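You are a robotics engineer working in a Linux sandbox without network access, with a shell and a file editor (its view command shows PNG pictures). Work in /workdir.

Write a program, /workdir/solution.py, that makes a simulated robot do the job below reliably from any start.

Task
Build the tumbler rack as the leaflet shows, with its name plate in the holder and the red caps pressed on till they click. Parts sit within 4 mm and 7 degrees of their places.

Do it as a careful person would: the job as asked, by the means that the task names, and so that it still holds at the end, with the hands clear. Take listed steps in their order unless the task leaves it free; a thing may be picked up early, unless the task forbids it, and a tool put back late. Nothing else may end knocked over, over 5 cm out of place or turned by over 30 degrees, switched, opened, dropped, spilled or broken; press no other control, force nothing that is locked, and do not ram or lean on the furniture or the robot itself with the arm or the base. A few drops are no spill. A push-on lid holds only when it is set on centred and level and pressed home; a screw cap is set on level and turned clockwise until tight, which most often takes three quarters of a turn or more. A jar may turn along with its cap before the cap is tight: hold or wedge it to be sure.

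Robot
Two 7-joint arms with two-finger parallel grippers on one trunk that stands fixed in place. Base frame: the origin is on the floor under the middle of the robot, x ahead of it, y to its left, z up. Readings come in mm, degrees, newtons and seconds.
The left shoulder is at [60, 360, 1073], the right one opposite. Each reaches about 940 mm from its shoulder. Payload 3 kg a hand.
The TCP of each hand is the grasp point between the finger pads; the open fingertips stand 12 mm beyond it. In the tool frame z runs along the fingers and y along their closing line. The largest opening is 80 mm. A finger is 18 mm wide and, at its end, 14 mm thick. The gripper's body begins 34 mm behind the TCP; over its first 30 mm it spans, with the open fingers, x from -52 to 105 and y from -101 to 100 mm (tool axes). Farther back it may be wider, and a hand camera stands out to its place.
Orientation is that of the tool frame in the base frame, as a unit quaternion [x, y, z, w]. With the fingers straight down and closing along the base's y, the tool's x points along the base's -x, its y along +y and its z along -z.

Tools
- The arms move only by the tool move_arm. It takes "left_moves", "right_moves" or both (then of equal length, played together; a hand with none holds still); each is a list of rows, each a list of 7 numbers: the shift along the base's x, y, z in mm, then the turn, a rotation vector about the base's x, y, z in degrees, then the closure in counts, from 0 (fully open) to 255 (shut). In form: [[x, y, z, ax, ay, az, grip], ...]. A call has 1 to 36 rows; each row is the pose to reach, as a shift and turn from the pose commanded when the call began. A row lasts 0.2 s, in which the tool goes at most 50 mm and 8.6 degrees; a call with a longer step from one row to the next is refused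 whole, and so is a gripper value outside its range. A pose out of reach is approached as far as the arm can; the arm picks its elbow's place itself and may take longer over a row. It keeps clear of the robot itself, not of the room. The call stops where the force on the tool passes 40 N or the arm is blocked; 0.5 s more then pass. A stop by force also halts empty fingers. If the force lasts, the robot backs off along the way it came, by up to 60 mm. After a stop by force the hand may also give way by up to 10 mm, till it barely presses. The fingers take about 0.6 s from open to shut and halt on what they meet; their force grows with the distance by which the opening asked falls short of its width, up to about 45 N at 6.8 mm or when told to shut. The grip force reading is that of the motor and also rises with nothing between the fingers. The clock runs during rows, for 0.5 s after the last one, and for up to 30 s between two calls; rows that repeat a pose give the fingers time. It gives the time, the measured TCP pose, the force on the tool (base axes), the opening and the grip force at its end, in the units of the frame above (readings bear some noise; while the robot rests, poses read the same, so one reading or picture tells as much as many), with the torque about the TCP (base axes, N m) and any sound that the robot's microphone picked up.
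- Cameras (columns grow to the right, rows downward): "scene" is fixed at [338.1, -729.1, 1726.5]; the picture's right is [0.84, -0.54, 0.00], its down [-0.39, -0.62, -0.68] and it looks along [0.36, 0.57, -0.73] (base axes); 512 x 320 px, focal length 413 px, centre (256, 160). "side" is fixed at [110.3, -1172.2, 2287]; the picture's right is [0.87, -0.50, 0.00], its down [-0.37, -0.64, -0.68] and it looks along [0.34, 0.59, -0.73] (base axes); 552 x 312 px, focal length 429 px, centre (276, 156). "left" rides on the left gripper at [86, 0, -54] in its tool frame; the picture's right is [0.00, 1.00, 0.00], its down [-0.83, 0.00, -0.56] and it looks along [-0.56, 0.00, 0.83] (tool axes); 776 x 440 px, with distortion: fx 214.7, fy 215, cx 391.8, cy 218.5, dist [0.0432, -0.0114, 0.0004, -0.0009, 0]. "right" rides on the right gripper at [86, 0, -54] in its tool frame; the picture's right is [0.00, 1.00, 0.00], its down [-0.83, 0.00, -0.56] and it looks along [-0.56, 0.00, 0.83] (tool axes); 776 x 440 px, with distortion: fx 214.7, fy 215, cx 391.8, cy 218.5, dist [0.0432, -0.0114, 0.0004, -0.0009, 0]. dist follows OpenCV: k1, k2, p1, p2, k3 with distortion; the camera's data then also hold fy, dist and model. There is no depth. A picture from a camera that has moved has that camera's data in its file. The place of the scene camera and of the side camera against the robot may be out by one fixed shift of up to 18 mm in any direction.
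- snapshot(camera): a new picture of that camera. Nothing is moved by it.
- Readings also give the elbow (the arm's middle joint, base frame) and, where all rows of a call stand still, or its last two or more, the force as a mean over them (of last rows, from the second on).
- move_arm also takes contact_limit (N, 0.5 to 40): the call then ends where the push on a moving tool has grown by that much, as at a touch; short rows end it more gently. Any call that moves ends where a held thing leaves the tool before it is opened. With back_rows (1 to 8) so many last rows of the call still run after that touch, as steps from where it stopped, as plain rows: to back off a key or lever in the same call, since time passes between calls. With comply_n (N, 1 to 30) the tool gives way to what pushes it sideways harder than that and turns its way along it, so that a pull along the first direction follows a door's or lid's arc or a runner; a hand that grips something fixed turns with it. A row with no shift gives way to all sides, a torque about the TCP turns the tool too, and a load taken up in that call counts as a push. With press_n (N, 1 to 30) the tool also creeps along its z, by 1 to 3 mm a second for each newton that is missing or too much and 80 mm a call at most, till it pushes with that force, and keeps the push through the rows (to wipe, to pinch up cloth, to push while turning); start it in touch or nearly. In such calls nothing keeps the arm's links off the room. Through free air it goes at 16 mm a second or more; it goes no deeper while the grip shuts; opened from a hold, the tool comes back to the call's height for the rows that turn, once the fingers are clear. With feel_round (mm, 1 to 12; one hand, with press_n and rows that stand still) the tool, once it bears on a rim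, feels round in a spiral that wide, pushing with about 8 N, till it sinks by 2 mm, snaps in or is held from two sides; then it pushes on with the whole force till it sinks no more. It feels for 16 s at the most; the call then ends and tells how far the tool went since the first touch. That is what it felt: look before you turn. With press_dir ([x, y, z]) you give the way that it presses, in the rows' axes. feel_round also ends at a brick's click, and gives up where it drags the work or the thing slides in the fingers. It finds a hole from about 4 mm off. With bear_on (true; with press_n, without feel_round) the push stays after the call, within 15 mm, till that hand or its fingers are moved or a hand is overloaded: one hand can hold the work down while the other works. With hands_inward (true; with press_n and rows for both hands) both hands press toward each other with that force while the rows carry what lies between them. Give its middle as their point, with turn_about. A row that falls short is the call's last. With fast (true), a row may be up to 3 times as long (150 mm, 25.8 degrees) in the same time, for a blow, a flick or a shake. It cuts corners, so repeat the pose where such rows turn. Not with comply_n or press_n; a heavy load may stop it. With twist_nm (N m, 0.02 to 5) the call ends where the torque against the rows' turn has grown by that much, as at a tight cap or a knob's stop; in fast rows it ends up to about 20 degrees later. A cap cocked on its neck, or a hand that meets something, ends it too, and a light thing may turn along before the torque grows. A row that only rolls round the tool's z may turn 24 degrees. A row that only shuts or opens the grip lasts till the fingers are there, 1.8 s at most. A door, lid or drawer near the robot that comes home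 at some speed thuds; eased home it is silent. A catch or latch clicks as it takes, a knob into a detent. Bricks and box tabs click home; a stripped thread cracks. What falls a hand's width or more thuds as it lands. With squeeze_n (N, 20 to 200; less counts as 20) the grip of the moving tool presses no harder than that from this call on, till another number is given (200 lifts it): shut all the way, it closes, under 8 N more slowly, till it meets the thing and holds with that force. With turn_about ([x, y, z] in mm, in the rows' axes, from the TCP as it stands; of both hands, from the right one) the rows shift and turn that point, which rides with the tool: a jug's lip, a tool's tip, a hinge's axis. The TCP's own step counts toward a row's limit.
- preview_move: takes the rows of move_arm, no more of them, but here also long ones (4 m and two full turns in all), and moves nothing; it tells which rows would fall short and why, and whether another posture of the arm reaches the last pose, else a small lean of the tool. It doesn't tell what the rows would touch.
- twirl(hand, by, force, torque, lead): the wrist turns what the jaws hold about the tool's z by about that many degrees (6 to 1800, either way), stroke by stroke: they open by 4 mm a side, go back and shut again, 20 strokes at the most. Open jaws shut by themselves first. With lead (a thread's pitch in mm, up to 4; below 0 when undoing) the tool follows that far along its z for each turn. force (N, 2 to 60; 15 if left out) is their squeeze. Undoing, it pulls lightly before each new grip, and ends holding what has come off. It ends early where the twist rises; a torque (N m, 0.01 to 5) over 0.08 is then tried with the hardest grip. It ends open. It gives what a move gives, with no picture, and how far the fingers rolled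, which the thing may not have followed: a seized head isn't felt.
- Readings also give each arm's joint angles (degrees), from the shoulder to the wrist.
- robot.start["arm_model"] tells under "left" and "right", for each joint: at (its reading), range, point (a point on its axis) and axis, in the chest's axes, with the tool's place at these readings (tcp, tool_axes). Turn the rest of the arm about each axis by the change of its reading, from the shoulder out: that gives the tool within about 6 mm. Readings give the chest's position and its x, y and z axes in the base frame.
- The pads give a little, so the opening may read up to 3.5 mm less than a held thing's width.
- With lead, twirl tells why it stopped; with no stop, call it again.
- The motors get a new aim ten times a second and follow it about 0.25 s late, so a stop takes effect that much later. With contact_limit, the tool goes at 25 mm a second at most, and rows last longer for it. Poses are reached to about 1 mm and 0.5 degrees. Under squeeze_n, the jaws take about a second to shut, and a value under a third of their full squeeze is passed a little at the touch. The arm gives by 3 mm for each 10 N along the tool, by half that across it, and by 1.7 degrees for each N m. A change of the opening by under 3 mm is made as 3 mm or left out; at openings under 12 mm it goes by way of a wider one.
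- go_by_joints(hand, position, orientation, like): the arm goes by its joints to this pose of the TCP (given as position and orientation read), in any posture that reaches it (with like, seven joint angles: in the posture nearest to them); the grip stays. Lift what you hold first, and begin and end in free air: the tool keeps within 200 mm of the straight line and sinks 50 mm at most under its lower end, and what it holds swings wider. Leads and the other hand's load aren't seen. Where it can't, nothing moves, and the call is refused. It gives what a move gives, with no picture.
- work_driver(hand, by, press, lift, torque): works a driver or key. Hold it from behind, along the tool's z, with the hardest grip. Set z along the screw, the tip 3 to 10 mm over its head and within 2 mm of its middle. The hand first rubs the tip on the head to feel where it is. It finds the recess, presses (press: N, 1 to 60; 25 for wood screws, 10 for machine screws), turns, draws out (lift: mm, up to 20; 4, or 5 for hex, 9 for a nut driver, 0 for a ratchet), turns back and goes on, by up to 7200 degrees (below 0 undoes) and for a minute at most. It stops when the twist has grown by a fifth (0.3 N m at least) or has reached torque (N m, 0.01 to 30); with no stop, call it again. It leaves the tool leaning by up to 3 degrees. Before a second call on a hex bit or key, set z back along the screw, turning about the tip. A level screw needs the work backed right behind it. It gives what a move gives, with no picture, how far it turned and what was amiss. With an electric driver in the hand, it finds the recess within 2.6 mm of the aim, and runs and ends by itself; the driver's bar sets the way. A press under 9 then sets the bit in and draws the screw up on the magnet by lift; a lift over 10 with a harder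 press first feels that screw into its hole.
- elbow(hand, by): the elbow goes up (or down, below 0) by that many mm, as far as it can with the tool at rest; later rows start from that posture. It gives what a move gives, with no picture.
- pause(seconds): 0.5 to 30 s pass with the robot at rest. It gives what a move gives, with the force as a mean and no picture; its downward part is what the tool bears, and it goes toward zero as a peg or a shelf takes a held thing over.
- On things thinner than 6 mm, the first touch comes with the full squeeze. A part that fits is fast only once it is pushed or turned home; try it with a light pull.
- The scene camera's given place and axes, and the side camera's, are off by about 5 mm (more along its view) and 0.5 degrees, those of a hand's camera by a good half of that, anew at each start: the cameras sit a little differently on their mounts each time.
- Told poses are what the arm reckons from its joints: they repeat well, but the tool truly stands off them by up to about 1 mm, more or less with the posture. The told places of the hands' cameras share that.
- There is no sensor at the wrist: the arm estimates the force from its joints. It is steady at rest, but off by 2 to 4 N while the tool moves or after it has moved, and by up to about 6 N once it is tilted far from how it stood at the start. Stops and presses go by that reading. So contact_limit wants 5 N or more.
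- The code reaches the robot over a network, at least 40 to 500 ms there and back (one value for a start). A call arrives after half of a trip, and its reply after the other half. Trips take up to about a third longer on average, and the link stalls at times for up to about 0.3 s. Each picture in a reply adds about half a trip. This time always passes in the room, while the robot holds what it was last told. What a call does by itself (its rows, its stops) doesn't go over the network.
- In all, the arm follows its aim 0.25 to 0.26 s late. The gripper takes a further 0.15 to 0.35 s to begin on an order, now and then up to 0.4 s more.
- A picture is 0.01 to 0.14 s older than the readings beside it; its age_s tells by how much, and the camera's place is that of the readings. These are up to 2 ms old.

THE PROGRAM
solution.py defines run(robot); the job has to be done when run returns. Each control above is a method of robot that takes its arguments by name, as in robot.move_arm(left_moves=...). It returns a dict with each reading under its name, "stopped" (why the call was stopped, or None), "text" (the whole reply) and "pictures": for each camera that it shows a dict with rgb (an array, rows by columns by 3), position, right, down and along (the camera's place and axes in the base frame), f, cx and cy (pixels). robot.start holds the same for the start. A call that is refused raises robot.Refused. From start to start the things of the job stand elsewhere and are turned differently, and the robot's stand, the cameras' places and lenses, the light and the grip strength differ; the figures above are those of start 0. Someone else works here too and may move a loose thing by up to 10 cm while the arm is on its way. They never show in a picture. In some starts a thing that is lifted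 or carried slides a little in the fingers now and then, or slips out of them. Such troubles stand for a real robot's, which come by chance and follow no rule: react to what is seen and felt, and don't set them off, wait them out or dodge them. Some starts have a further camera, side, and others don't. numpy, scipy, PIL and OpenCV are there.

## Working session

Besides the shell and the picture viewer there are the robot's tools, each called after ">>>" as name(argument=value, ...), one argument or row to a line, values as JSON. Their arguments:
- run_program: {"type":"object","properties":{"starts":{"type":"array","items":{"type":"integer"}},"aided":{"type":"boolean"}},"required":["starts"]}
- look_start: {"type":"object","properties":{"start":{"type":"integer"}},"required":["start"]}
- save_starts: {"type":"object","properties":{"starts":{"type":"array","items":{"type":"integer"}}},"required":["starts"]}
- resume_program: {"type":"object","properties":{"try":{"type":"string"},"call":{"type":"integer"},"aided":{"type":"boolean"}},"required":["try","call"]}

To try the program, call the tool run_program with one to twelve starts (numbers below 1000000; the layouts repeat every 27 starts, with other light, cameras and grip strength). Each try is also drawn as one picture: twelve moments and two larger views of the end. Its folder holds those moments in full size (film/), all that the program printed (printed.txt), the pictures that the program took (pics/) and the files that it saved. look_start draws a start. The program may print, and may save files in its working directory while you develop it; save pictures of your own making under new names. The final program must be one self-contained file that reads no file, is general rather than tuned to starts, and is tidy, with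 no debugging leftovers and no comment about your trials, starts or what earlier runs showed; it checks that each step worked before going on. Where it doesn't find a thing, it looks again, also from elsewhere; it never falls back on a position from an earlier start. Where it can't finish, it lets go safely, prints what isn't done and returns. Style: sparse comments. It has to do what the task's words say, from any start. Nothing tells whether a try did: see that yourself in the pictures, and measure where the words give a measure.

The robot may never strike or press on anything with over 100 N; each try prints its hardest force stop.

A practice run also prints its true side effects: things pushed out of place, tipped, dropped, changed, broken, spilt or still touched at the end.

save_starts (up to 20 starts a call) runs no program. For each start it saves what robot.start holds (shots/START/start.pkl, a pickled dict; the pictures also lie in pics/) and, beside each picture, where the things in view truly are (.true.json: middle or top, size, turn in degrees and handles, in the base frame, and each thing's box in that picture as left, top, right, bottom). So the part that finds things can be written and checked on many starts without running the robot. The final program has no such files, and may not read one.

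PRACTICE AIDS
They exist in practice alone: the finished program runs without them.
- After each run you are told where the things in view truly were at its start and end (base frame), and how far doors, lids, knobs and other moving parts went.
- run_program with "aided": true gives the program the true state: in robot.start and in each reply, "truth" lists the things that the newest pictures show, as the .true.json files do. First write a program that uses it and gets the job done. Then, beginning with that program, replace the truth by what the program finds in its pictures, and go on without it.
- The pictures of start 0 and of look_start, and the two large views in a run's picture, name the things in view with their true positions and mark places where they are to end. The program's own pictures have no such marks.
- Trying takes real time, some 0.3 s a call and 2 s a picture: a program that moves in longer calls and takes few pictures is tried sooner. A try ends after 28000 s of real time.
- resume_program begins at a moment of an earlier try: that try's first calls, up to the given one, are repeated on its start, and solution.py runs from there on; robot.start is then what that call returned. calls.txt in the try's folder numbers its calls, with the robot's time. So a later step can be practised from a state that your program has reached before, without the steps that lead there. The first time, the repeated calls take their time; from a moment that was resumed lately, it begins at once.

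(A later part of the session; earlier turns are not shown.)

```bash
cd /workdir && ls && wc -l src/* && cat mk.sh lg.sh && cat src/00_head.py src/01_dev.py src/10_geom.py src/20_shapes.py
```

```text
__pycache__
cfg.json
dev
lg.sh
mk.sh
pics
runs
shots
solution.py
src
start0
up.py
v
   29 src/00_head.py
   34 src/01_dev.py
  158 src/10_geom.py
  134 src/20_shapes.py
  162 src/30_view.py
  279 src/40_find.py
  170 src/50_arms.py
  277 src/60_scene.py
  317 src/70_plan.py
  416 src/80_build.py
 1976 total
#!/bin/sh
cd /workdir; cat src/[0-9]*.py $1 > solution.py; python3 -m py_compile solution.py
#!/bin/sh
# lg.sh run [from to]: brief log ; with range shows moves too
f=$(ls -d /workdir/runs/$1* | head -1)/log.txt
if [ -z "$2" ]; then grep -v -e "view #" -e "^      #" -e register -e "^ plan" -e confirm $f | sed -e 's/  */ /g' -e 's/\[ /[/g' | cut -c1-${W:-230}
else awk -v a=$2 -v b=$3 '/#[0-9]+/{match($0,/#[0-9]+/); n=substr($0,RSTART+1,RLENGTH-1)+0} n>=a&&n<=b' $f | sed -e 's/  */ /g' -e 's/\[ /[/g' -e 's/; the commanded pose.*//' | cut -c1-${W:-250}; fi
"""Builds the tumbler rack: name plate, posts, walls, lower and upper dividers, caps.

Lengths are in mm and angles in degrees; poses are 4x4 matrices in the base frame.
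"""
import collections
import contextlib
import copy
import functools
import heapq
import itertools
import re

import cv2
import numpy as np
from scipy import ndimage
from scipy.optimize import least_squares
from scipy.spatial.transform import Rotation

X, Y, Z = np.eye(3)
TABLE = 740.0
HANDS = ("right", "left")
OTHER = {"left": "right", "right": "left"}
SIDE = {"left": 1, "right": -1}


class Setback(Exception):
    """A step did not work out; it may be tried again after a new look."""


import pickle, time, os, traceback  # DEV
np.set_printoptions(suppress=True, precision=1, linewidth=200)  # DEV
class _Log:  # DEV
    n = 0; t0 = time.time(); file = None; robot = None  # DEV
    def start(s, robot):  # DEV
        s.file = open('log.txt', 'w'); s.calls = 0  # DEV
        class Counted:  # DEV
            def __getattr__(c, name):  # DEV
                a = getattr(robot, name)  # DEV
                if not callable(a) or name == 'Refused': return a  # DEV
                def f(*x, **k):  # DEV
                    s.calls += 1; return a(*x, **k)  # DEV
                return f  # DEV
        return Counted()  # DEV
    def move(s, arms, batch, options):  # DEV
        r = arms.reading  # DEV
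        extra = [l for l in r['text'].split('\n') if not l.startswith(('left_', 'right_', 'chest', 'time_s', 'left joints', 'right joints', 'stops so'))]  # DEV
        for h, p in batch.items():  # DEV
            s('      #%d t%.0f' % (s.calls, r['time_s']), h[0], len(p), p[-1][:3, 3], lean_and_heading(h, p[-1])[[0, 1, 3]].round(), 'err', step_between(p[-1], arms.tool(h)), 'F', arms.force(h), 'gap', arms.gap(h), 'q', np.round(r[h + '_joint angles']).astype(int), options or '', ' | '.join(e[:200] for e in extra))  # DEV
    def state(s, scene):  # DEV
        d = {k: v for k, v in scene.__dict__.items() if k not in ('arms', 'seats', 'loose')}  # DEV
        return dict(d, loose=[(p.shape.name, p.pose) for p in scene.loose], filled=[q.filled for q in scene.seats])  # DEV
    def restore(s, scene, d):  # DEV
        d = dict(d); names = {q.shape.name: q.shape for q in scene.seats}  # DEV
        for q, f in zip(scene.seats, d.pop('filled')): q.filled = f  # DEV
        scene.loose = [Part(names[n], p) for n, p in d.pop('loose')]; scene.__dict__.update(d)  # DEV
    def view(s, view, scene):  # DEV
        s('      view #%d' % s.calls, view.hand)  # DEV
        pickle.dump(dict(hand=view.hand, tool=view.tool, camera=view.camera, screens=view.screens, gap=scene.arms.gap(view.hand), picture={k: v for k, v in view.picture.items() if k != 'rgb'}, state=s.state(scene)), open('v%03d.pkl' % s.calls, 'wb'))  # DEV
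    def mark(s, scene):  # DEV
        pickle.dump(s.state(scene), open('m%03d.pkl' % s.calls, 'wb')); s('MARK', s.calls, '%.0f s real' % (time.time() - s.t0))  # DEV
    def __call__(s, *a):  # DEV
        print(*['%.2f' % x if isinstance(x, (float, np.floating)) else ('%s yaw %.1f tilt %.1f' % (x[:3, 3], yaw_of(x), tilt_of(x)) if getattr(x, 'shape', 0) == (4, 4) else x) for x in a], flush=True, file=s.file)  # DEV
LOG = _Log()  # DEV
# ---------------------------------------------------------------- geometry

def norm(v):
    return np.linalg.norm(v, axis=-1)


def unit(v):
    v = np.asarray(v, float)
    return v / np.maximum(norm(v), 1e-9)[..., None]


def shift(x=0.0, y=0.0, z=0.0):
    pose = np.eye(4)
    pose[:3, 3] = x, y, z
    return pose


def turn(vector):
    pose = np.eye(4)
    pose[:3, :3] = cv2.Rodrigues(np.radians(np.asarray(vector, float)))[0]
    return pose


def upright(x, y, z, yaw=0.0):
    return shift(x, y, z) @ turn(Z * yaw)


def inv(pose):
    back = np.eye(4)
    back[:3, :3] = pose[:3, :3].T
    back[:3, 3] = -pose[:3, :3].T @ pose[:3, 3]
    return back


def apply(pose, points):
    return np.asarray(points, float) @ pose[:3, :3].T + pose[:3, 3]


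def moved(pose, step):
    """The pose shifted by step[:3] and turned about its own origin by step[3:]."""
    new = pose.copy()
    new[:3, 3] += step[:3]
    if len(step) > 3:
        new[:3, :3] = turn(step[3:6])[:3, :3] @ pose[:3, :3]
    return new


def step_between(a, b):
    spin = Rotation.from_matrix(b[:3, :3] @ a[:3, :3].T).as_rotvec(degrees=True)
    return np.r_[b[:3, 3] - a[:3, 3], spin]


def close_to(a, b, distance, angle):
    step = step_between(a, b)
    return norm(step[:3]) < distance and norm(step[3:]) < angle


def raised(pose, by):
    return shift(z=by) @ pose


def yaw_of(pose):
    return np.degrees(np.arctan2(pose[1, 0], pose[0, 0]))


def tilt_of(pose):
    return np.degrees(np.arccos(np.clip(pose[2, 2], -1, 1)))


def wrap(angle, period=360.0):
    return (angle + period / 2) % period - period / 2


def tool_at(point, heading=0.0, pitch=0.0):
    """A tool pose with the camera facing along heading and the fingers pitched that way."""
    return upright(*point, heading) @ turn(Y * (180 - pitch))


def box(x0, x1, y0, y1, z0, z1):
    """A box as rows: middle, its three axes, half sizes."""
    low, high = np.array([x0, y0, z0], float), np.array([x1, y1, z1], float)
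    return np.vstack([(low + high) / 2, np.eye(3), np.abs(high - low) / 2])[None]


NO_BOXES = np.zeros((0, 5, 3))
CORNERS = np.array(list(itertools.product((-1, 1), repeat=3)), float)


def join(groups):
    return np.concatenate([NO_BOXES, *groups])


def placed(pose, boxes):
    new = boxes.copy()
    new[:, :4] = boxes[:, :4] @ pose[:3, :3].T
    new[:, 0] += pose[:3, 3]
    return new


def grown(boxes, by):
    new = boxes.copy()
    new[:, 4] += by
    return new


def corners(boxes):
    return (boxes[:, None, 0] + (CORNERS * boxes[:, None, 4]) @ boxes[:, 1:4]).reshape(-1, 3)


def clearances(a, b, enough=40.0):
    """For each box of a, a lower bound on its distance from the boxes of b, by separating axes."""
    span_a = np.einsum("nij,ni->nj", np.abs(a[:, 1:4]), a[:, 4])
    span_b = np.einsum("nij,ni->nj", np.abs(b[:, 1:4]), b[:, 4])
    apart = (np.abs(a[:, None, 0] - b[None, :, 0]) - span_a[:, None] - span_b[None]).max(-1)
    least = np.full(len(a), float(enough))
    i, j = np.nonzero(apart < enough)
    if len(i):
        a, b = a[i], b[j]
        between = b[:, 0] - a[:, 0]
        crossed = np.cross(a[:, 1:4, None], b[:, None, 1:4]).reshape(-1, 9, 3)
        axes = unit(np.concatenate([a[:, 1:4], b[:, 1:4], crossed + 1e-6, between[:, None] + 1e-6], 1))
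        gap = np.abs(np.einsum("nkj,nj->nk", axes, between))
        for one in (a, b):
            gap -= np.einsum("nki,ni->nk", np.abs(axes @ one[:, 1:4].transpose(0, 2, 1)), one[:, 4])
        np.minimum.at(least, i, np.maximum(gap.max(1), apart[i, j]))
    return least


def clearance(a, b, enough=40.0):
    return clearances(a, b, enough).min()


def free_sight(eye, rays, boxes):
    """How far each unit ray from the eye goes before it meets a box."""
    free = np.full(len(rays), 5000, np.float32)
    for middle, *axes, half in boxes:
        to_box, axes = middle - eye, np.array(axes)
        tangent = to_box @ to_box - half @ half
        near = np.nonzero(rays @ to_box > (np.sqrt(tangent) if tangent > 0 else -np.inf))[0]
        if len(near):
            start, way = -axes @ to_box, rays[near] @ axes.T + 1e-9
            t0, t1 = (-half - start) / way, (half - start) / way
            enter, leave = np.minimum(t0, t1).max(1), np.maximum(t0, t1).min(1)
            free[near] = np.minimum(free[near], np.where((enter < leave) & (enter > 0), enter, np.inf))
    return free


def hidden(points, eye, boxes):
    return free_sight(eye, unit(points - eye), boxes) < norm(points - eye)


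def inside(points, boxes):
    within = np.zeros(len(points), bool)
    for middle, *axes, half in boxes:
        within |= (np.abs((points - middle) @ np.array(axes).T) < half).all(1)
    return within


# ---------------------------------------------------------------- the parts
# Each part has its origin in the middle of its underside. An edge sample is a row of
# point, tangent, the normals of its two faces, and 1 where the first face is the brighter.

POST_PITCH, NOTCH, GRID = 118.0, 118.0 / 3, 216 / 11
FLOOR_TOP, TENON, POST_TOP, PEG_TOP = 24.0, 18.0, 98.0, 107.0
MAT_TOP = 8.0


def edge(a, b, first, second, spacing, brighter=0):
    a, b = np.array(a, float), np.array(b, float)
    count = max(1, int(norm(b - a) / spacing))
    points = a + (b - a) * ((np.arange(count) + 1) / (count + 1))[:, None]
    return np.hstack([points, np.tile(np.r_[unit(b - a), unit(first), unit(second), brighter], (count, 1))])


def rim(outline, z, facing, spacing, brighter=0):
    """The edges round a level face; the outline has the face on its left."""
    rows = []
    for a, b in zip(outline, np.roll(outline, -1, 0)):
        outward = np.cross([b[0] - a[0], b[1] - a[1], 0], Z)
        rows.append(edge([*a, z], [*b, z], Z * facing, outward, spacing, brighter))
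    return np.vstack(rows)


def ribs(outline, z0, z1, spacing):
    rows = []
    for a, b, c in zip(np.roll(outline, 1, 0), np.array(outline), np.roll(outline, -1, 0)):
        before, after = np.cross([*(b - a), 0], Z), np.cross([*(c - b), 0], Z)
        if np.cross(before, after)[2] > 0:
            rows.append(edge([*b, z0], [*b, z1], before, after, spacing))
    return np.vstack(rows)


def prism(outline, z0, z1, spacing):
    return np.vstack([rim(outline, z0, -1, spacing), rim(outline, z1, 1, spacing), ribs(outline, z0, z1, spacing)])


def rectangle(x0, x1, y0, y1):
    return [(x0, y0), (x1, y0), (x1, y1), (x0, y1)]


def square(half, x=0.0, y=0.0):
    return rectangle(x - half, x + half, y - half, y + half)


def circle(radius, count):
    angles = np.arange(count) * 2 * np.pi / count
    return np.c_[np.cos(angles), np.sin(angles)] * radius / np.cos(np.pi / count)


def fourfold(points):
    return [(x * c - y * s, x * s + y * c) for c, s in ((1, 0), (0, 1), (-1, 0), (0, -1)) for x, y in points]


def placed_edges(pose, edges):
    new = edges.copy()
    new[:, :12] = (edges[:, :12].reshape(-1, 3) @ pose[:3, :3].T).reshape(-1, 12)
    new[:, :3] += pose[:3, 3]
    return new


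class Shape:
    """Edges to fit, boxes to keep clear of, skin points that show the colour and halo points that do not."""

    def __init__(self, name, colour, edges, boxes, period=360, skin=None, halo=np.zeros((0, 3))):
        self.name, self.colour, self.period, self.halo = name, colour, period, halo
        self.edges, self.boxes = np.vstack(edges), join(boxes)
        self.low, self.high = corners(self.boxes).min(0), corners(self.boxes).max(0)
        self.middle, self.size = (self.low + self.high) / 2, self.high - self.low
        some = self.edges[np.linspace(0, len(self.edges) - 1, 48).astype(int)]
        self.skin = some[:, :3] - some[:, 6:9] - some[:, 9:12] if skin is None else skin

    def swung(self, vector, pivot=None):
        pivot = self.middle if pivot is None else pivot
        return shift(*pivot) @ turn(vector) @ shift(*-pivot)


def face_band(half, z0, z1, spacing):
    return apply(turn(X * 90), rim(rectangle(-half, half, z0, z1), 0, 1, spacing)[:, :3])


def floor_shape():
    bars = np.arange(-6, 7) * GRID
    gaps = [(max(a + 3, -108), min(b - 3, 108)) for a, b in zip(bars, bars[1:])]
    holes = [rectangle(*u, *v) for u in gaps for v in gaps if min(abs(sum(u)), abs(sum(v))) < 200]
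    holes += [square(8.9, *at) for at in square(POST_PITCH)]
    edges = [rim(hole[::-1], FLOOR_TOP, 1, 8, 1) for hole in holes] + [rim(square(135), FLOOR_TOP, 1, 14)]
    return Shape("rack floor", "tan", edges, [box(-135, 135, -135, 135, 0, FLOOR_TOP), HOLDER.boxes])


def post_shape():
    def section(groove):
        return fourfold([(14, -14), (14, -groove), (8, -groove), (8, groove), (14, groove)])
    edges = [rim(section(5.9), POST_TOP, 1, 2.5), rim(section(3.9), TENON, -1, 3), rim(circle(4, 12), PEG_TOP, 1, 9),
             ribs(section(3.9), TENON, POST_TOP - 3, 5), ribs(square(8), 3, TENON, 4)]
    boxes = [box(-14, 14, -14, 14, TENON, POST_TOP), box(-8, 8, -8, 8, 0, TENON), box(-5, 5, -5, 5, POST_TOP, PEG_TOP)]
    return Shape("corner post", "tan", edges, boxes, 90)


def panel_shape(name, colour, half_outline, thickness, window_top, boxes):
    outline = half_outline + [(-x, z) for x, z in half_outline[::-1]]
    half = thickness / 2
    edges = [rim(outline, side * half, side, 5) for side in (-1, 1)] + [ribs(outline, -half, half, 1.6)]
    for x in np.add.outer([-75.3, 0, 75.3], [-21, -7, 7, 21]).ravel():
        edges += [rim(rectangle(x - 3, x + 3, 12, window_top)[::-1], side * half, side, 20) for side in (-1, 1)]
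    return Shape(name, colour, [placed_edges(turn(X * 90), np.vstack(edges))], boxes, 180,
                 face_band(105, 3, 75, 14), face_band(max(outline)[0] + 6, -7, 85, 20))


def notch(mouth, bottom):
    lead = mouth + 3.5 * np.sign(bottom - mouth)
    side = [(5.2, mouth), (3.2, lead), (3.2, bottom)]
    return [(NOTCH + x, z) for x, z in side] + [(NOTCH - x, z) for x, z in side[::-1]]


DIVIDER_END = [(112, 0), (114, 3.5), (114, 59), (124, 59), (126, 62), (126, 78)]
DIVIDER_BOXES = [box(-114, 114, -2.5, 2.5, 0, 59), box(-126, 126, -2.5, 2.5, 59, 78)]
HOLDER = Shape("holder", "tan", [rim(rectangle(-146, -138, -31, 31)[::-1], FLOOR_TOP, 1, 3, 1)],
               [box(-149, -135, -34, 34, 0, FLOOR_TOP)])
FLOOR = floor_shape()
POST = post_shape()
WALL = panel_shape("rack wall", "green", [(107, 0), (109, 3.5), (109, 79)] + notch(79, 57), 6, 63,
                   [box(-109, 109, -3, 3, 0, 79)])
LOWER = panel_shape("lower divider", "yellow", DIVIDER_END + notch(78, 38), 5, 62, DIVIDER_BOXES)
UPPER = panel_shape("upper divider", "blue", notch(0, 40)[::-1] + DIVIDER_END, 5, 62, DIVIDER_BOXES)
PLATE = Shape("name plate", "ink", [prism(rectangle(-30, 30, -2.5, 2.5), 0, 50, 2.4)],
              [box(-30, 30, -2.5, 2.5, 0, 50)], 180, face_band(23, 36, 39, 3) + 2.5 * Y, face_band(31, 27, 47, 5) + 2.5 * Y)
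CAP = Shape("post cap", "red", [rim(circle(17, 40), 0, -1, 9), rim(circle(17, 40), 12, 1, 9)],
            [placed(turn(Z * a), box(-16.6, 16.6, -6.9, 6.9, 0, 14)) for a in (0, 45, 90, 135)], 0)
MAT = Shape("mat", None, [prism(rectangle(-149, 149, -129, 129), 0, MAT_TOP, 6)], [box(-149, 149, -129, 129, 0, MAT_TOP)])
PANELS = (WALL, LOWER, UPPER)
```

```bash
cd /workdir && cat src/80_build.py
```

```text
# ---------------------------------------------------------------- the job

PARK = {hand: tool_at((540, 430 * side, 1010)) for hand, side in SIDE.items()}
LOOKOUTS = ((620, 180, 20), (750, 240, 95), (770, 440, 20), (800, 280, -10), (610, 20, 0), (740, 90, 55), (620, 380, 30))
STEPS = (PLATE, POST, WALL, LOWER, UPPER, CAP)
HOVER = 12.0
CAP_PRESS = 30.0


def lookout(hand, x, y, inward, z=985):
    return tool_at((x, y * SIDE[hand], z), -inward * SIDE[hand])


class Builder:
    def __init__(self, robot):
        self.arms = Arms(robot)
        self.scene = Scene(self.arms)
        self.held = {}  # the part in a hand, posed in the tool's frame
        self.shunned = {hand: [] for hand in HANDS}  # tool poses that did not work
        self.last_seen = np.zeros(3)
        self.surveys = itertools.count()

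    # Getting about

    def body(self, hand):
        held = self.held.get(hand)
        gap = max(self.arms.gap(hand), self.arms.opening[hand])
        return join([hand_boxes(round(gap)), box(-9, 9, -gap / 2, gap / 2, -34, 12), held.boxes if held else NO_BOXES])

    def route(self, hand, goal):
        """The rows to a pose, and the room that hand and arm take along them."""
        body = self.body(hand)
        rows = route(hand, self.arms.aim[hand], goal, body, self.scene.obstacles(), hand in self.held)
        return rows, join([placed(pose, body) for pose in rows] + [arm_boxes(hand, pose) for pose in rows])

    def park(self, hand):
        if not close_to(self.arms.aim[hand], PARK[hand], 15, 10):
            self.check(self.arms.play({hand: self.route(hand, PARK[hand])[0]}))
            self.arms.unwind(hand)

    def travel(self, hand, goal, felt=0):
        """Goes to a pose; the last felt millimetres down to it are gone by touch."""
        rows, room = self.route(hand, raised(goal, felt))
        if clearance(room, self.arms.boxes(OTHER[hand])) < 25:
            self.park(OTHER[hand])
        self.check(self.arms.play({hand: rows}))
        if not close_to(self.arms.tool(hand), rows[-1], 5, 3):
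            self.shunned[hand].append(goal)
            raise Setback(f"the {hand} arm fell short")
        if felt:
            self.check(self.arms.move(hand, goal, contact_limit=9))

    def check(self, stopped, expected=False):
        """Raises a setback if a held part is gone or if a move ended early where that is not expected."""
        for hand, held in list(self.held.items()):
            self.last_seen = apply(self.arms.tool(hand), held.middle)
            if self.arms.gap(hand) < 2 or "left the tool" in (stopped or ""):
                del self.held[hand]
                raise Setback(f"the {held.shape.name} slipped out")
        if stopped and not expected:
            raise Setback("an arm was stopped")

    # Looking round

    def look_from(self, hand, pose):
        self.arms.opening[hand] = OPEN
        self.travel(hand, pose)
        return self.scene.look(hand)

    def watch(self, hand, point):
        """A picture by this hand of the point, taken along the other hand's closing line if it can be."""
        arms = self.arms
        other = OTHER[hand]
        closing = arms.tool(other)[:3, 1]
        busy = join([arms.boxes(other), placed(arms.tool(other), self.body(other))])
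        things = self.scene.screens()
        choices = []
        for heading, distance, height in itertools.product(range(-135, 136, 15), (190, 230, 280), (50, 90, 140)):
            ahead = turn(Z * heading)[:3, 0]
            tool = tool_at(point - distance * ahead + height * Z, heading, 30)
            cost = (strain(hand, tool) - 5 * abs(ahead @ closing) + (distance + height) / 50
                    + norm(step_between(arms.aim[hand], tool)) / 300)
            choices.append((cost, tool))
        for cost, tool in sorted(choices, key=lambda choice: choice[0]):
            room = join([placed(tool, hand_boxes(OPEN)), arm_boxes(hand, tool)])
            if cost < np.inf and min(clearance(room, busy), clearance(room, things)) > 35:
                rows, room = self.route(hand, tool)
                if clearance(room, busy) > 25 and arms.can_follow(hand, [tool]):
                    arms.opening[hand] = OPEN
                    self.check(arms.play({hand: rows}))
                    return [self.scene.look(hand)]
        return []

    def survey(self):
        scene, views, attempt = self.scene, [], next(self.surveys)
        for x, y, inward in LOOKOUTS[:4]:
            poses = {hand: [lookout(hand, x - 20 * attempt, y, inward, 985 + 12 * attempt)] * 2 for hand in HANDS}
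            self.check(self.arms.move_both(poses))
            views += [scene.look(hand) for hand in HANDS]
        scene.map_table(views)
        scene.find_in_stands(views)
        self.last_seen = scene.mats["right"][:3, 3]
        for shape in (POST, CAP):
            scene.find_scattered(shape, [view for view in views if view.hand == "right"], self.last_seen, 330)
        return True

    def seek(self, shape):
        """Looks from ever more places, and ever farther round, until all parts of this shape are found."""
        scene, views = self.scene, []
        places = sorted(((hand, lookout(hand, *place)) for hand in HANDS for place in LOOKOUTS),
                        key=lambda place: norm(apply(place[1], -40 * X) - self.last_seen))
        for count, radius in ((3, 230), (5, 330), (8, 500), (14, 1200)):
            for hand, pose in sorted(places[len(views):count], key=lambda place: place[0]):
                views.append(self.look_from(hand, pose))
            with contextlib.suppress(Setback):
                scene.register(min(views, key=lambda view: norm(view.eye - scene.floor[:3, 3])), scene.floor[:3, 3])
            scene.forget_absent(views)
            scene.find_in_stands(views)
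            scene.find_scattered(shape, views, self.last_seen, radius)
            if not scene.missing(shape):
                return

    # Handling the parts

    def drag(self, hand, start, end, force):
        """Sets the fingertips on a thing and draws it along, a little too far as the arm gives."""
        arms = self.arms
        self.travel(hand, raised(start, 10))
        arms.move(hand, raised(start, -4), contact_limit=6)
        lead = force / 3 * unit(step_between(start, end)[:3]) + Z * (arms.aim[hand][2, 3] - start[2, 3])
        arms.move(hand, moved(end, lead), stride=7, press_n=force, press_dir=[0, 0, -1])
        arms.withdraw(hand, 110 * Z)

    def shove(self, plan):
        self.arms.opening[plan.hand] = 0
        self.drag(plan.hand, plan.part.pose @ plan.grasp.pose, plan.target @ plan.grasp.pose, 7)
        self.shunned[plan.hand].append(plan.part.pose @ plan.grasp.pose)
        self.scene.loose.remove(plan.part)
        self.last_seen = apply(plan.target, plan.part.shape.middle)

    def draw_floor_near(self):
        """Slides the floor under the fingertips to where both arms reach all of it."""
        scene, arms = self.scene, self.arms
        goal = scene.work_place()
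        off = step_between(scene.floor, goal)
        LOG('floor off', off)  # DEV
        if -10 < off[0] < 6 and abs(off[1]) < 12 and abs(off[5]) < 6:
            return True
        hand = "left" if scene.floor[1, 3] > -30 else "right"
        spot = inv(goal) @ tool_at(goal[:3, 3] + [-2 * GRID, 0, FLOOR_TOP + 12])
        arms.opening[hand] = 4 * GRID - 10
        self.travel(hand, raised(scene.floor @ spot, 110))
        scene.register(scene.look(hand), scene.floor[:3, 3])
        self.drag(hand, scene.floor @ spot, goal @ spot, 10)
        scene.floor = goal
        scene.register(scene.look(hand), scene.floor[:3, 3])
        return False

    def reachable(self, hand, *poses):
        """Asks the robot whether the arm gets to each pose in turn; one that it does not get to is shunned."""
        path = []
        for pose in poses:
            path += [raised(pose, STAND_OFF), pose, raised(pose, STAND_OFF)]
            if not self.arms.can_follow(hand, path):
                self.shunned[hand] += [pose] * 3
                return False
        return True

    def choose(self, shape):
        """The best plan for the part in hand, or else for a loose one."""
        for _ in range(12):
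            planner = Planner(self.scene, shape, self.shunned)
            ways = planner.openings()
            for hand, held in self.held.items():
                grasp = Grasp(inv(held.pose), round(self.arms.gap(hand)), OPEN, 0)
                ways = planner.onward(Plan(hand, Part(shape, self.arms.tool(hand) @ held.pose), grasp))
            cost, plan = cheapest(ways)
            if not plan:
                return None
            pick, place = plan.part.pose @ plan.grasp.pose, plan.target @ plan.grasp.pose
            LOG('PLAN' if not self.held else ' plan', shape.name, plan.hand, cost, 'from', plan.part.pose, 'to', plan.target, 'seat' if plan.seat else 'HANDOVER' if plan.next_grasp else 'SPOT' if plan.grasp.width else 'SHOVE', 'grasp', plan.grasp.pose[:3, 3], plan.grasp[1:3], lean_and_heading(plan.hand, pick).round(), lean_and_heading(plan.hand, place).round(), spare_reach(plan.hand, pick), spare_reach(plan.hand, place))  # DEV
            self.park(OTHER[plan.hand])
            if self.reachable(plan.hand, *[pick] * (not self.held), place):
                return plan
        return None

    def straddle(self, plan):
        """Tool poses that bring the fingers round a part; one that barely fits is first pushed by one finger."""
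        tool = plan.part.pose @ plan.grasp.pose
        if plan.grasp.opening <= OPEN:
            return [tool]
        side = 1 if plan.grasp.pose[2, 1] * plan.grasp.pose[2, 2] < 0 else -1
        tip = shift(0, side * 52, 12)
        return [tool @ shift(y=side * out) @ tip @ turn(X * side * roll) @ inv(tip) for roll, out in ((5, 3), (5, -1.5), (0, -3))]

    def take(self, plan):
        scene, arms = self.scene, self.arms
        hand, part, grasp = plan[:3]
        out, self.last_seen = way_out(part.pose @ grasp.pose), part.middle
        arms.opening[hand] = min(grasp.opening, OPEN)
        self.travel(hand, moved(part.pose @ grasp.pose, out * STAND_OFF))
        scene.confirm(scene.look(hand), part)
        tool, *further = self.straddle(plan)
        self.shunned[hand].append(tool)
        above = min(max((corners(part.boxes) - tool[:3, 3]) @ out) + 22, STAND_OFF - 5)
        self.check(arms.move(hand, moved(tool, out * above), stride=15))
        stopped = arms.move_exactly(hand, moved(tool, out * (above - 3)), tool, contact_limit=8)
        self.check(stopped, expected=close_to(tool, arms.tool(hand), 2.5, 2))
        if further:
            self.check(arms.play({hand: halting(hand, [arms.aim[hand], *further])}))
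        self.seize(hand, part, grasp)
        self.shunned[hand].pop()
        scene.loose.remove(part)
        self.check(arms.nudge(hand, Z * 28, stride=10))

    def seize(self, hand, part, grasp):
        arms = self.arms
        arms.grip(hand, 0)
        if not max(0.65 * grasp.width - 1, grasp.width - 14) < arms.gap(hand) < grasp.width + 4:
            raise Setback(f"the fingers missed the {part.shape.name}")
        self.held[hand] = Part(part.shape, clamped(part.shape, inv(arms.tool(hand)) @ part.pose, arms.gap(hand)))

    def release(self, hand, direction=None):
        arms = self.arms
        self.held.pop(hand, None)
        arms.grip(hand, arms.gap(hand) + 13)
        direction = way_out(arms.tool(hand)) if direction is None else direction
        arms.withdraw(hand, 65 * direction)

    def measure_held(self, hand, views, play=0.3):
        held, tool = self.held[hand], self.arms.tool(hand)
        fit = fit_held(held.shape, held.pose, tool, self.arms.gap(hand), views, self.scene.screens(), play)
        LOG('  held', fit.score, np.array(fit.scores) * 100, fit.count, step_between(held.pose @ shift(*held.shape.middle), inv(tool) @ fit.pose @ shift(*held.shape.middle)), fit.doubt, fit.state[6:])  # DEV
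        if fit.score > 0.45:
            held.pose = inv(tool) @ fit.pose
        return fit

    def hand_over(self, plan):
        arms, scene = self.arms, self.scene
        giver, taker, grasp = plan.hand, OTHER[plan.hand], plan.next_grasp
        held, waiting = self.held[giver], plan.target @ grasp.pose @ shift(z=-STAND_OFF)
        self.travel(giver, plan.target @ plan.grasp.pose)
        path = [waiting @ shift(z=-60), waiting]
        if not arms.can_follow(taker, path + [plan.target @ grasp.pose]):
            self.shunned[taker] += [plan.target @ grasp.pose] * 3
            return
        arms.opening[taker] = min(grasp.width + 20, OPEN)
        self.check(arms.play({taker: halting(taker, [arms.aim[taker], *path])}))
        fit = self.measure_held(giver, [scene.look(giver), scene.look(taker)], play=1.2)
        if close_to(fit.pose @ grasp.pose, plan.target @ grasp.pose, 12, 8):
            part = Part(held.shape, moved(fit.pose, fit.state[9:]))
            self.check(arms.move_exactly(taker, part.pose @ grasp.pose @ shift(z=-35)))
            self.check(arms.move_exactly(taker, part.pose @ grasp.pose, contact_limit=8))
            self.seize(taker, part, grasp)
            self.release(giver, -arms.tool(giver)[:3, 2])
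            giver, taker = taker, giver
        self.check(arms.nudge(taker, -80 * arms.tool(taker)[:3, 2]))

    def sight(self, hand, point, watched):
        """Measures the held part against the rack, and returns the rack's pose as this hand has it."""
        scene, held, tool = self.scene, self.held[hand], self.arms.tool(hand)
        views = self.watch(OTHER[hand], apply(tool, held.middle)) if watched else []
        views.append(scene.look(hand))
        floors = [scene.register(view, point, grown(placed(tool, held.boxes), 3)) for view in views]
        for view, floor in zip(views, floors):
            view.camera = floors[-1] @ inv(floor) @ view.camera
        self.measure_held(hand, views)
        return floors[-1]

    def height_over(self, hand, target):
        return (self.arms.tool(hand) @ self.held[hand].pose)[2, 3] - target[2, 3]

    def lower(self, hand, target, depth):
        arms, goal = self.arms, target @ inv(self.held[hand].pose)
        self.check(arms.move_exactly(hand, raised(goal, depth + 9), raised(goal, depth + 5)))
        self.check(arms.move_exactly(hand, raised(goal, depth + 2), raised(goal, -3), contact_limit=10), expected=True)
        LOG('  lowered', step_between(target, arms.tool(hand) @ self.held[hand].pose))  # DEV

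    def insert(self, plan):
        scene, arms = self.scene, self.arms
        hand, seat = plan.hand, plan.seat
        held, place, planned = self.held[hand], inv(scene.floor) @ plan.target, plan.target @ plan.grasp.pose
        self.travel(hand, raised(planned, seat.depth + HOVER), felt=10)
        target = self.sight(hand, plan.target[:3, 3] + Z * seat.depth, seat.tries or seat.shape.period == 180) @ place
        seat.tries += 1
        if not close_to(target @ inv(held.pose), planned, 10, 7):
            return
        arms.clicked = False
        self.lower(hand, target, seat.depth)
        short = self.height_over(hand, target)
        if seat.shape is CAP and short < seat.depth - 2:
            self.check(arms.play({hand: [arms.aim[hand]] * 8}, press_n=CAP_PRESS, press_dir=[0, 0, -1]), expected=True)
            LOG('  pressed', step_between(target, arms.tool(hand) @ held.pose), arms.clicked)  # DEV
        if seat.shape is CAP and arms.clicked:
            seat.filled = True
            self.release(hand)
        elif seat.shape is not CAP and short < 3:
            self.release(hand)
            self.verify(hand, seat)
        else:
            self.shunned[hand] += [planned] * (seat.tries > 1)
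            self.check(arms.withdraw(hand, Z * (seat.depth + HOVER - short)))

    def verify(self, hand, seat):
        scene, views = self.scene, []
        point, room = apply(scene.floor, seat.middle), placed(scene.floor, seat.boxes)
        for look in (lambda: [scene.look(hand)], lambda: self.watch(OTHER[hand], point)):
            views += [scene.align(view, point, room) for view in look()]
            part, off = scene.inspect(views, seat)
            if off < 3:
                seat.filled = True
                return
        scene.loose += [part] if part else []
        raise Setback(f"the {seat.shape.name} is not in its place")

    def set_down(self, plan):
        self.travel(plan.hand, raised(plan.target @ plan.grasp.pose, 25))
        self.measure_held(plan.hand, [self.scene.look(plan.hand)])
        self.lower(plan.hand, plan.target, 5)
        self.release(plan.hand)
        self.scene.loose.append(Part(plan.part.shape, plan.target))

    def put_aside(self, hand):
        """Puts the held part down as it hangs, on the nearest free place."""
        scene, tool, body = self.scene, self.arms.tool(hand), self.body(hand)
        low = raised(tool, TABLE + 25 - corners(placed(tool, body))[:, 2].min())
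        offsets = lattice((600, -400), (800, 400), 40).reshape(-1, 2) + (0, scene.floor[1, 3]) - low[:2, 3]
        for spot in (shift(*offset) @ low for offset in sorted(offsets, key=norm)):
            if strain(hand, spot) < np.inf and clearance(placed(spot, grown(body, 25)), scene.screens()) > 0:
                self.travel(hand, spot)
                break
        self.check(self.arms.nudge(hand, Z * (TABLE - self.arms.aim[hand][2, 3]), contact_limit=6), expected=True)
        self.release(hand)

    def back_off(self):
        """Frees the hands after a setback."""
        arms, things = self.arms, self.scene.obstacles()
        for hand in HANDS:
            with contextlib.suppress(Setback):
                if hand in self.held:
                    self.check(arms.withdraw(hand, 35 * Z))
                    self.measure_held(hand, [self.scene.look(hand)])
            if hand not in self.held and (not arms.opening[hand] or clearance(placed(arms.tool(hand), self.body(hand)), things) < 10):
                self.release(hand)

    def advance(self, shape):
        if not self.held: LOG.mark(self.scene)  # DEV
        if not self.held and self.scene.missing(shape):
            self.seek(shape)
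        plan = self.choose(shape)
        if not plan:
            for hand in list(self.held):
                self.put_aside(hand)
            self.scene.loose = [part for part in self.scene.loose if part.shape is not shape]
            raise Setback(f"no way is found to bring the next {shape.name} to its place")
        if not plan.grasp.width:
            self.shove(plan)
        elif not self.held:
            self.take(plan)
        elif plan.seat:
            self.insert(plan)
        elif plan.next_grasp:
            self.hand_over(plan)
        else:
            self.set_down(plan)
        return not self.scene.open_seats(shape)

    def persist(self, action, rounds, patience):
        """Repeats an action until it reports that it is done, bearing with so many setbacks."""
        for _ in range(rounds):
            try:
                if action():
                    return
            except (Setback, ValueError) as setback:
                print(f"Setback: {setback}.")
                LOG('SETBACK', setback, '' if isinstance(setback, Setback) else traceback.format_exc())  # DEV
                self.back_off()
                patience -= 1
                if patience < 0:
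                    break
        raise Setback("too many tries have failed")

    def build(self):
        if os.path.exists('/workdir/resume.pkl') and self.arms.reading['time_s'] > 1:  # DEV
            LOG.restore(self.scene, pickle.load(open('/workdir/resume.pkl', 'rb'))); self.survey = lambda: True  # DEV
            if any(seat.filled for seat in self.scene.seats): self.draw_floor_near = lambda: True  # DEV
        self.persist(self.survey, 4, 4)
        LOG.mark(self.scene)  # DEV
        with contextlib.suppress(Setback):
            self.persist(self.draw_floor_near, 5, 3)
        for shape in STEPS:
            self.last_seen = self.scene.mats["left" if shape in PANELS else "right"][:3, 3]
            if not self.scene.open_seats(shape): continue  # DEV
            self.persist(functools.partial(self.advance, shape), 70, 14)

    def finish(self):
        for hand in list(self.held):
            with contextlib.suppress(Setback):
                self.put_aside(hand)
        for hand in HANDS:
            with contextlib.suppress(Setback):
                self.back_off()
                self.park(hand)
        undone = collections.Counter(seat.shape.name for seat in self.scene.seats if not seat.filled)
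        print("Not fitted: " + ", ".join(f"{n} x {name}" for name, n in undone.items()) if undone else "The rack is built.")


def run(robot):
    robot = LOG.start(robot)  # DEV
    builder = Builder(robot)
    try:
        builder.build()
    except Setback as setback:
        print(f"Giving up: {setback}.")
    finally:
        builder.finish()
```

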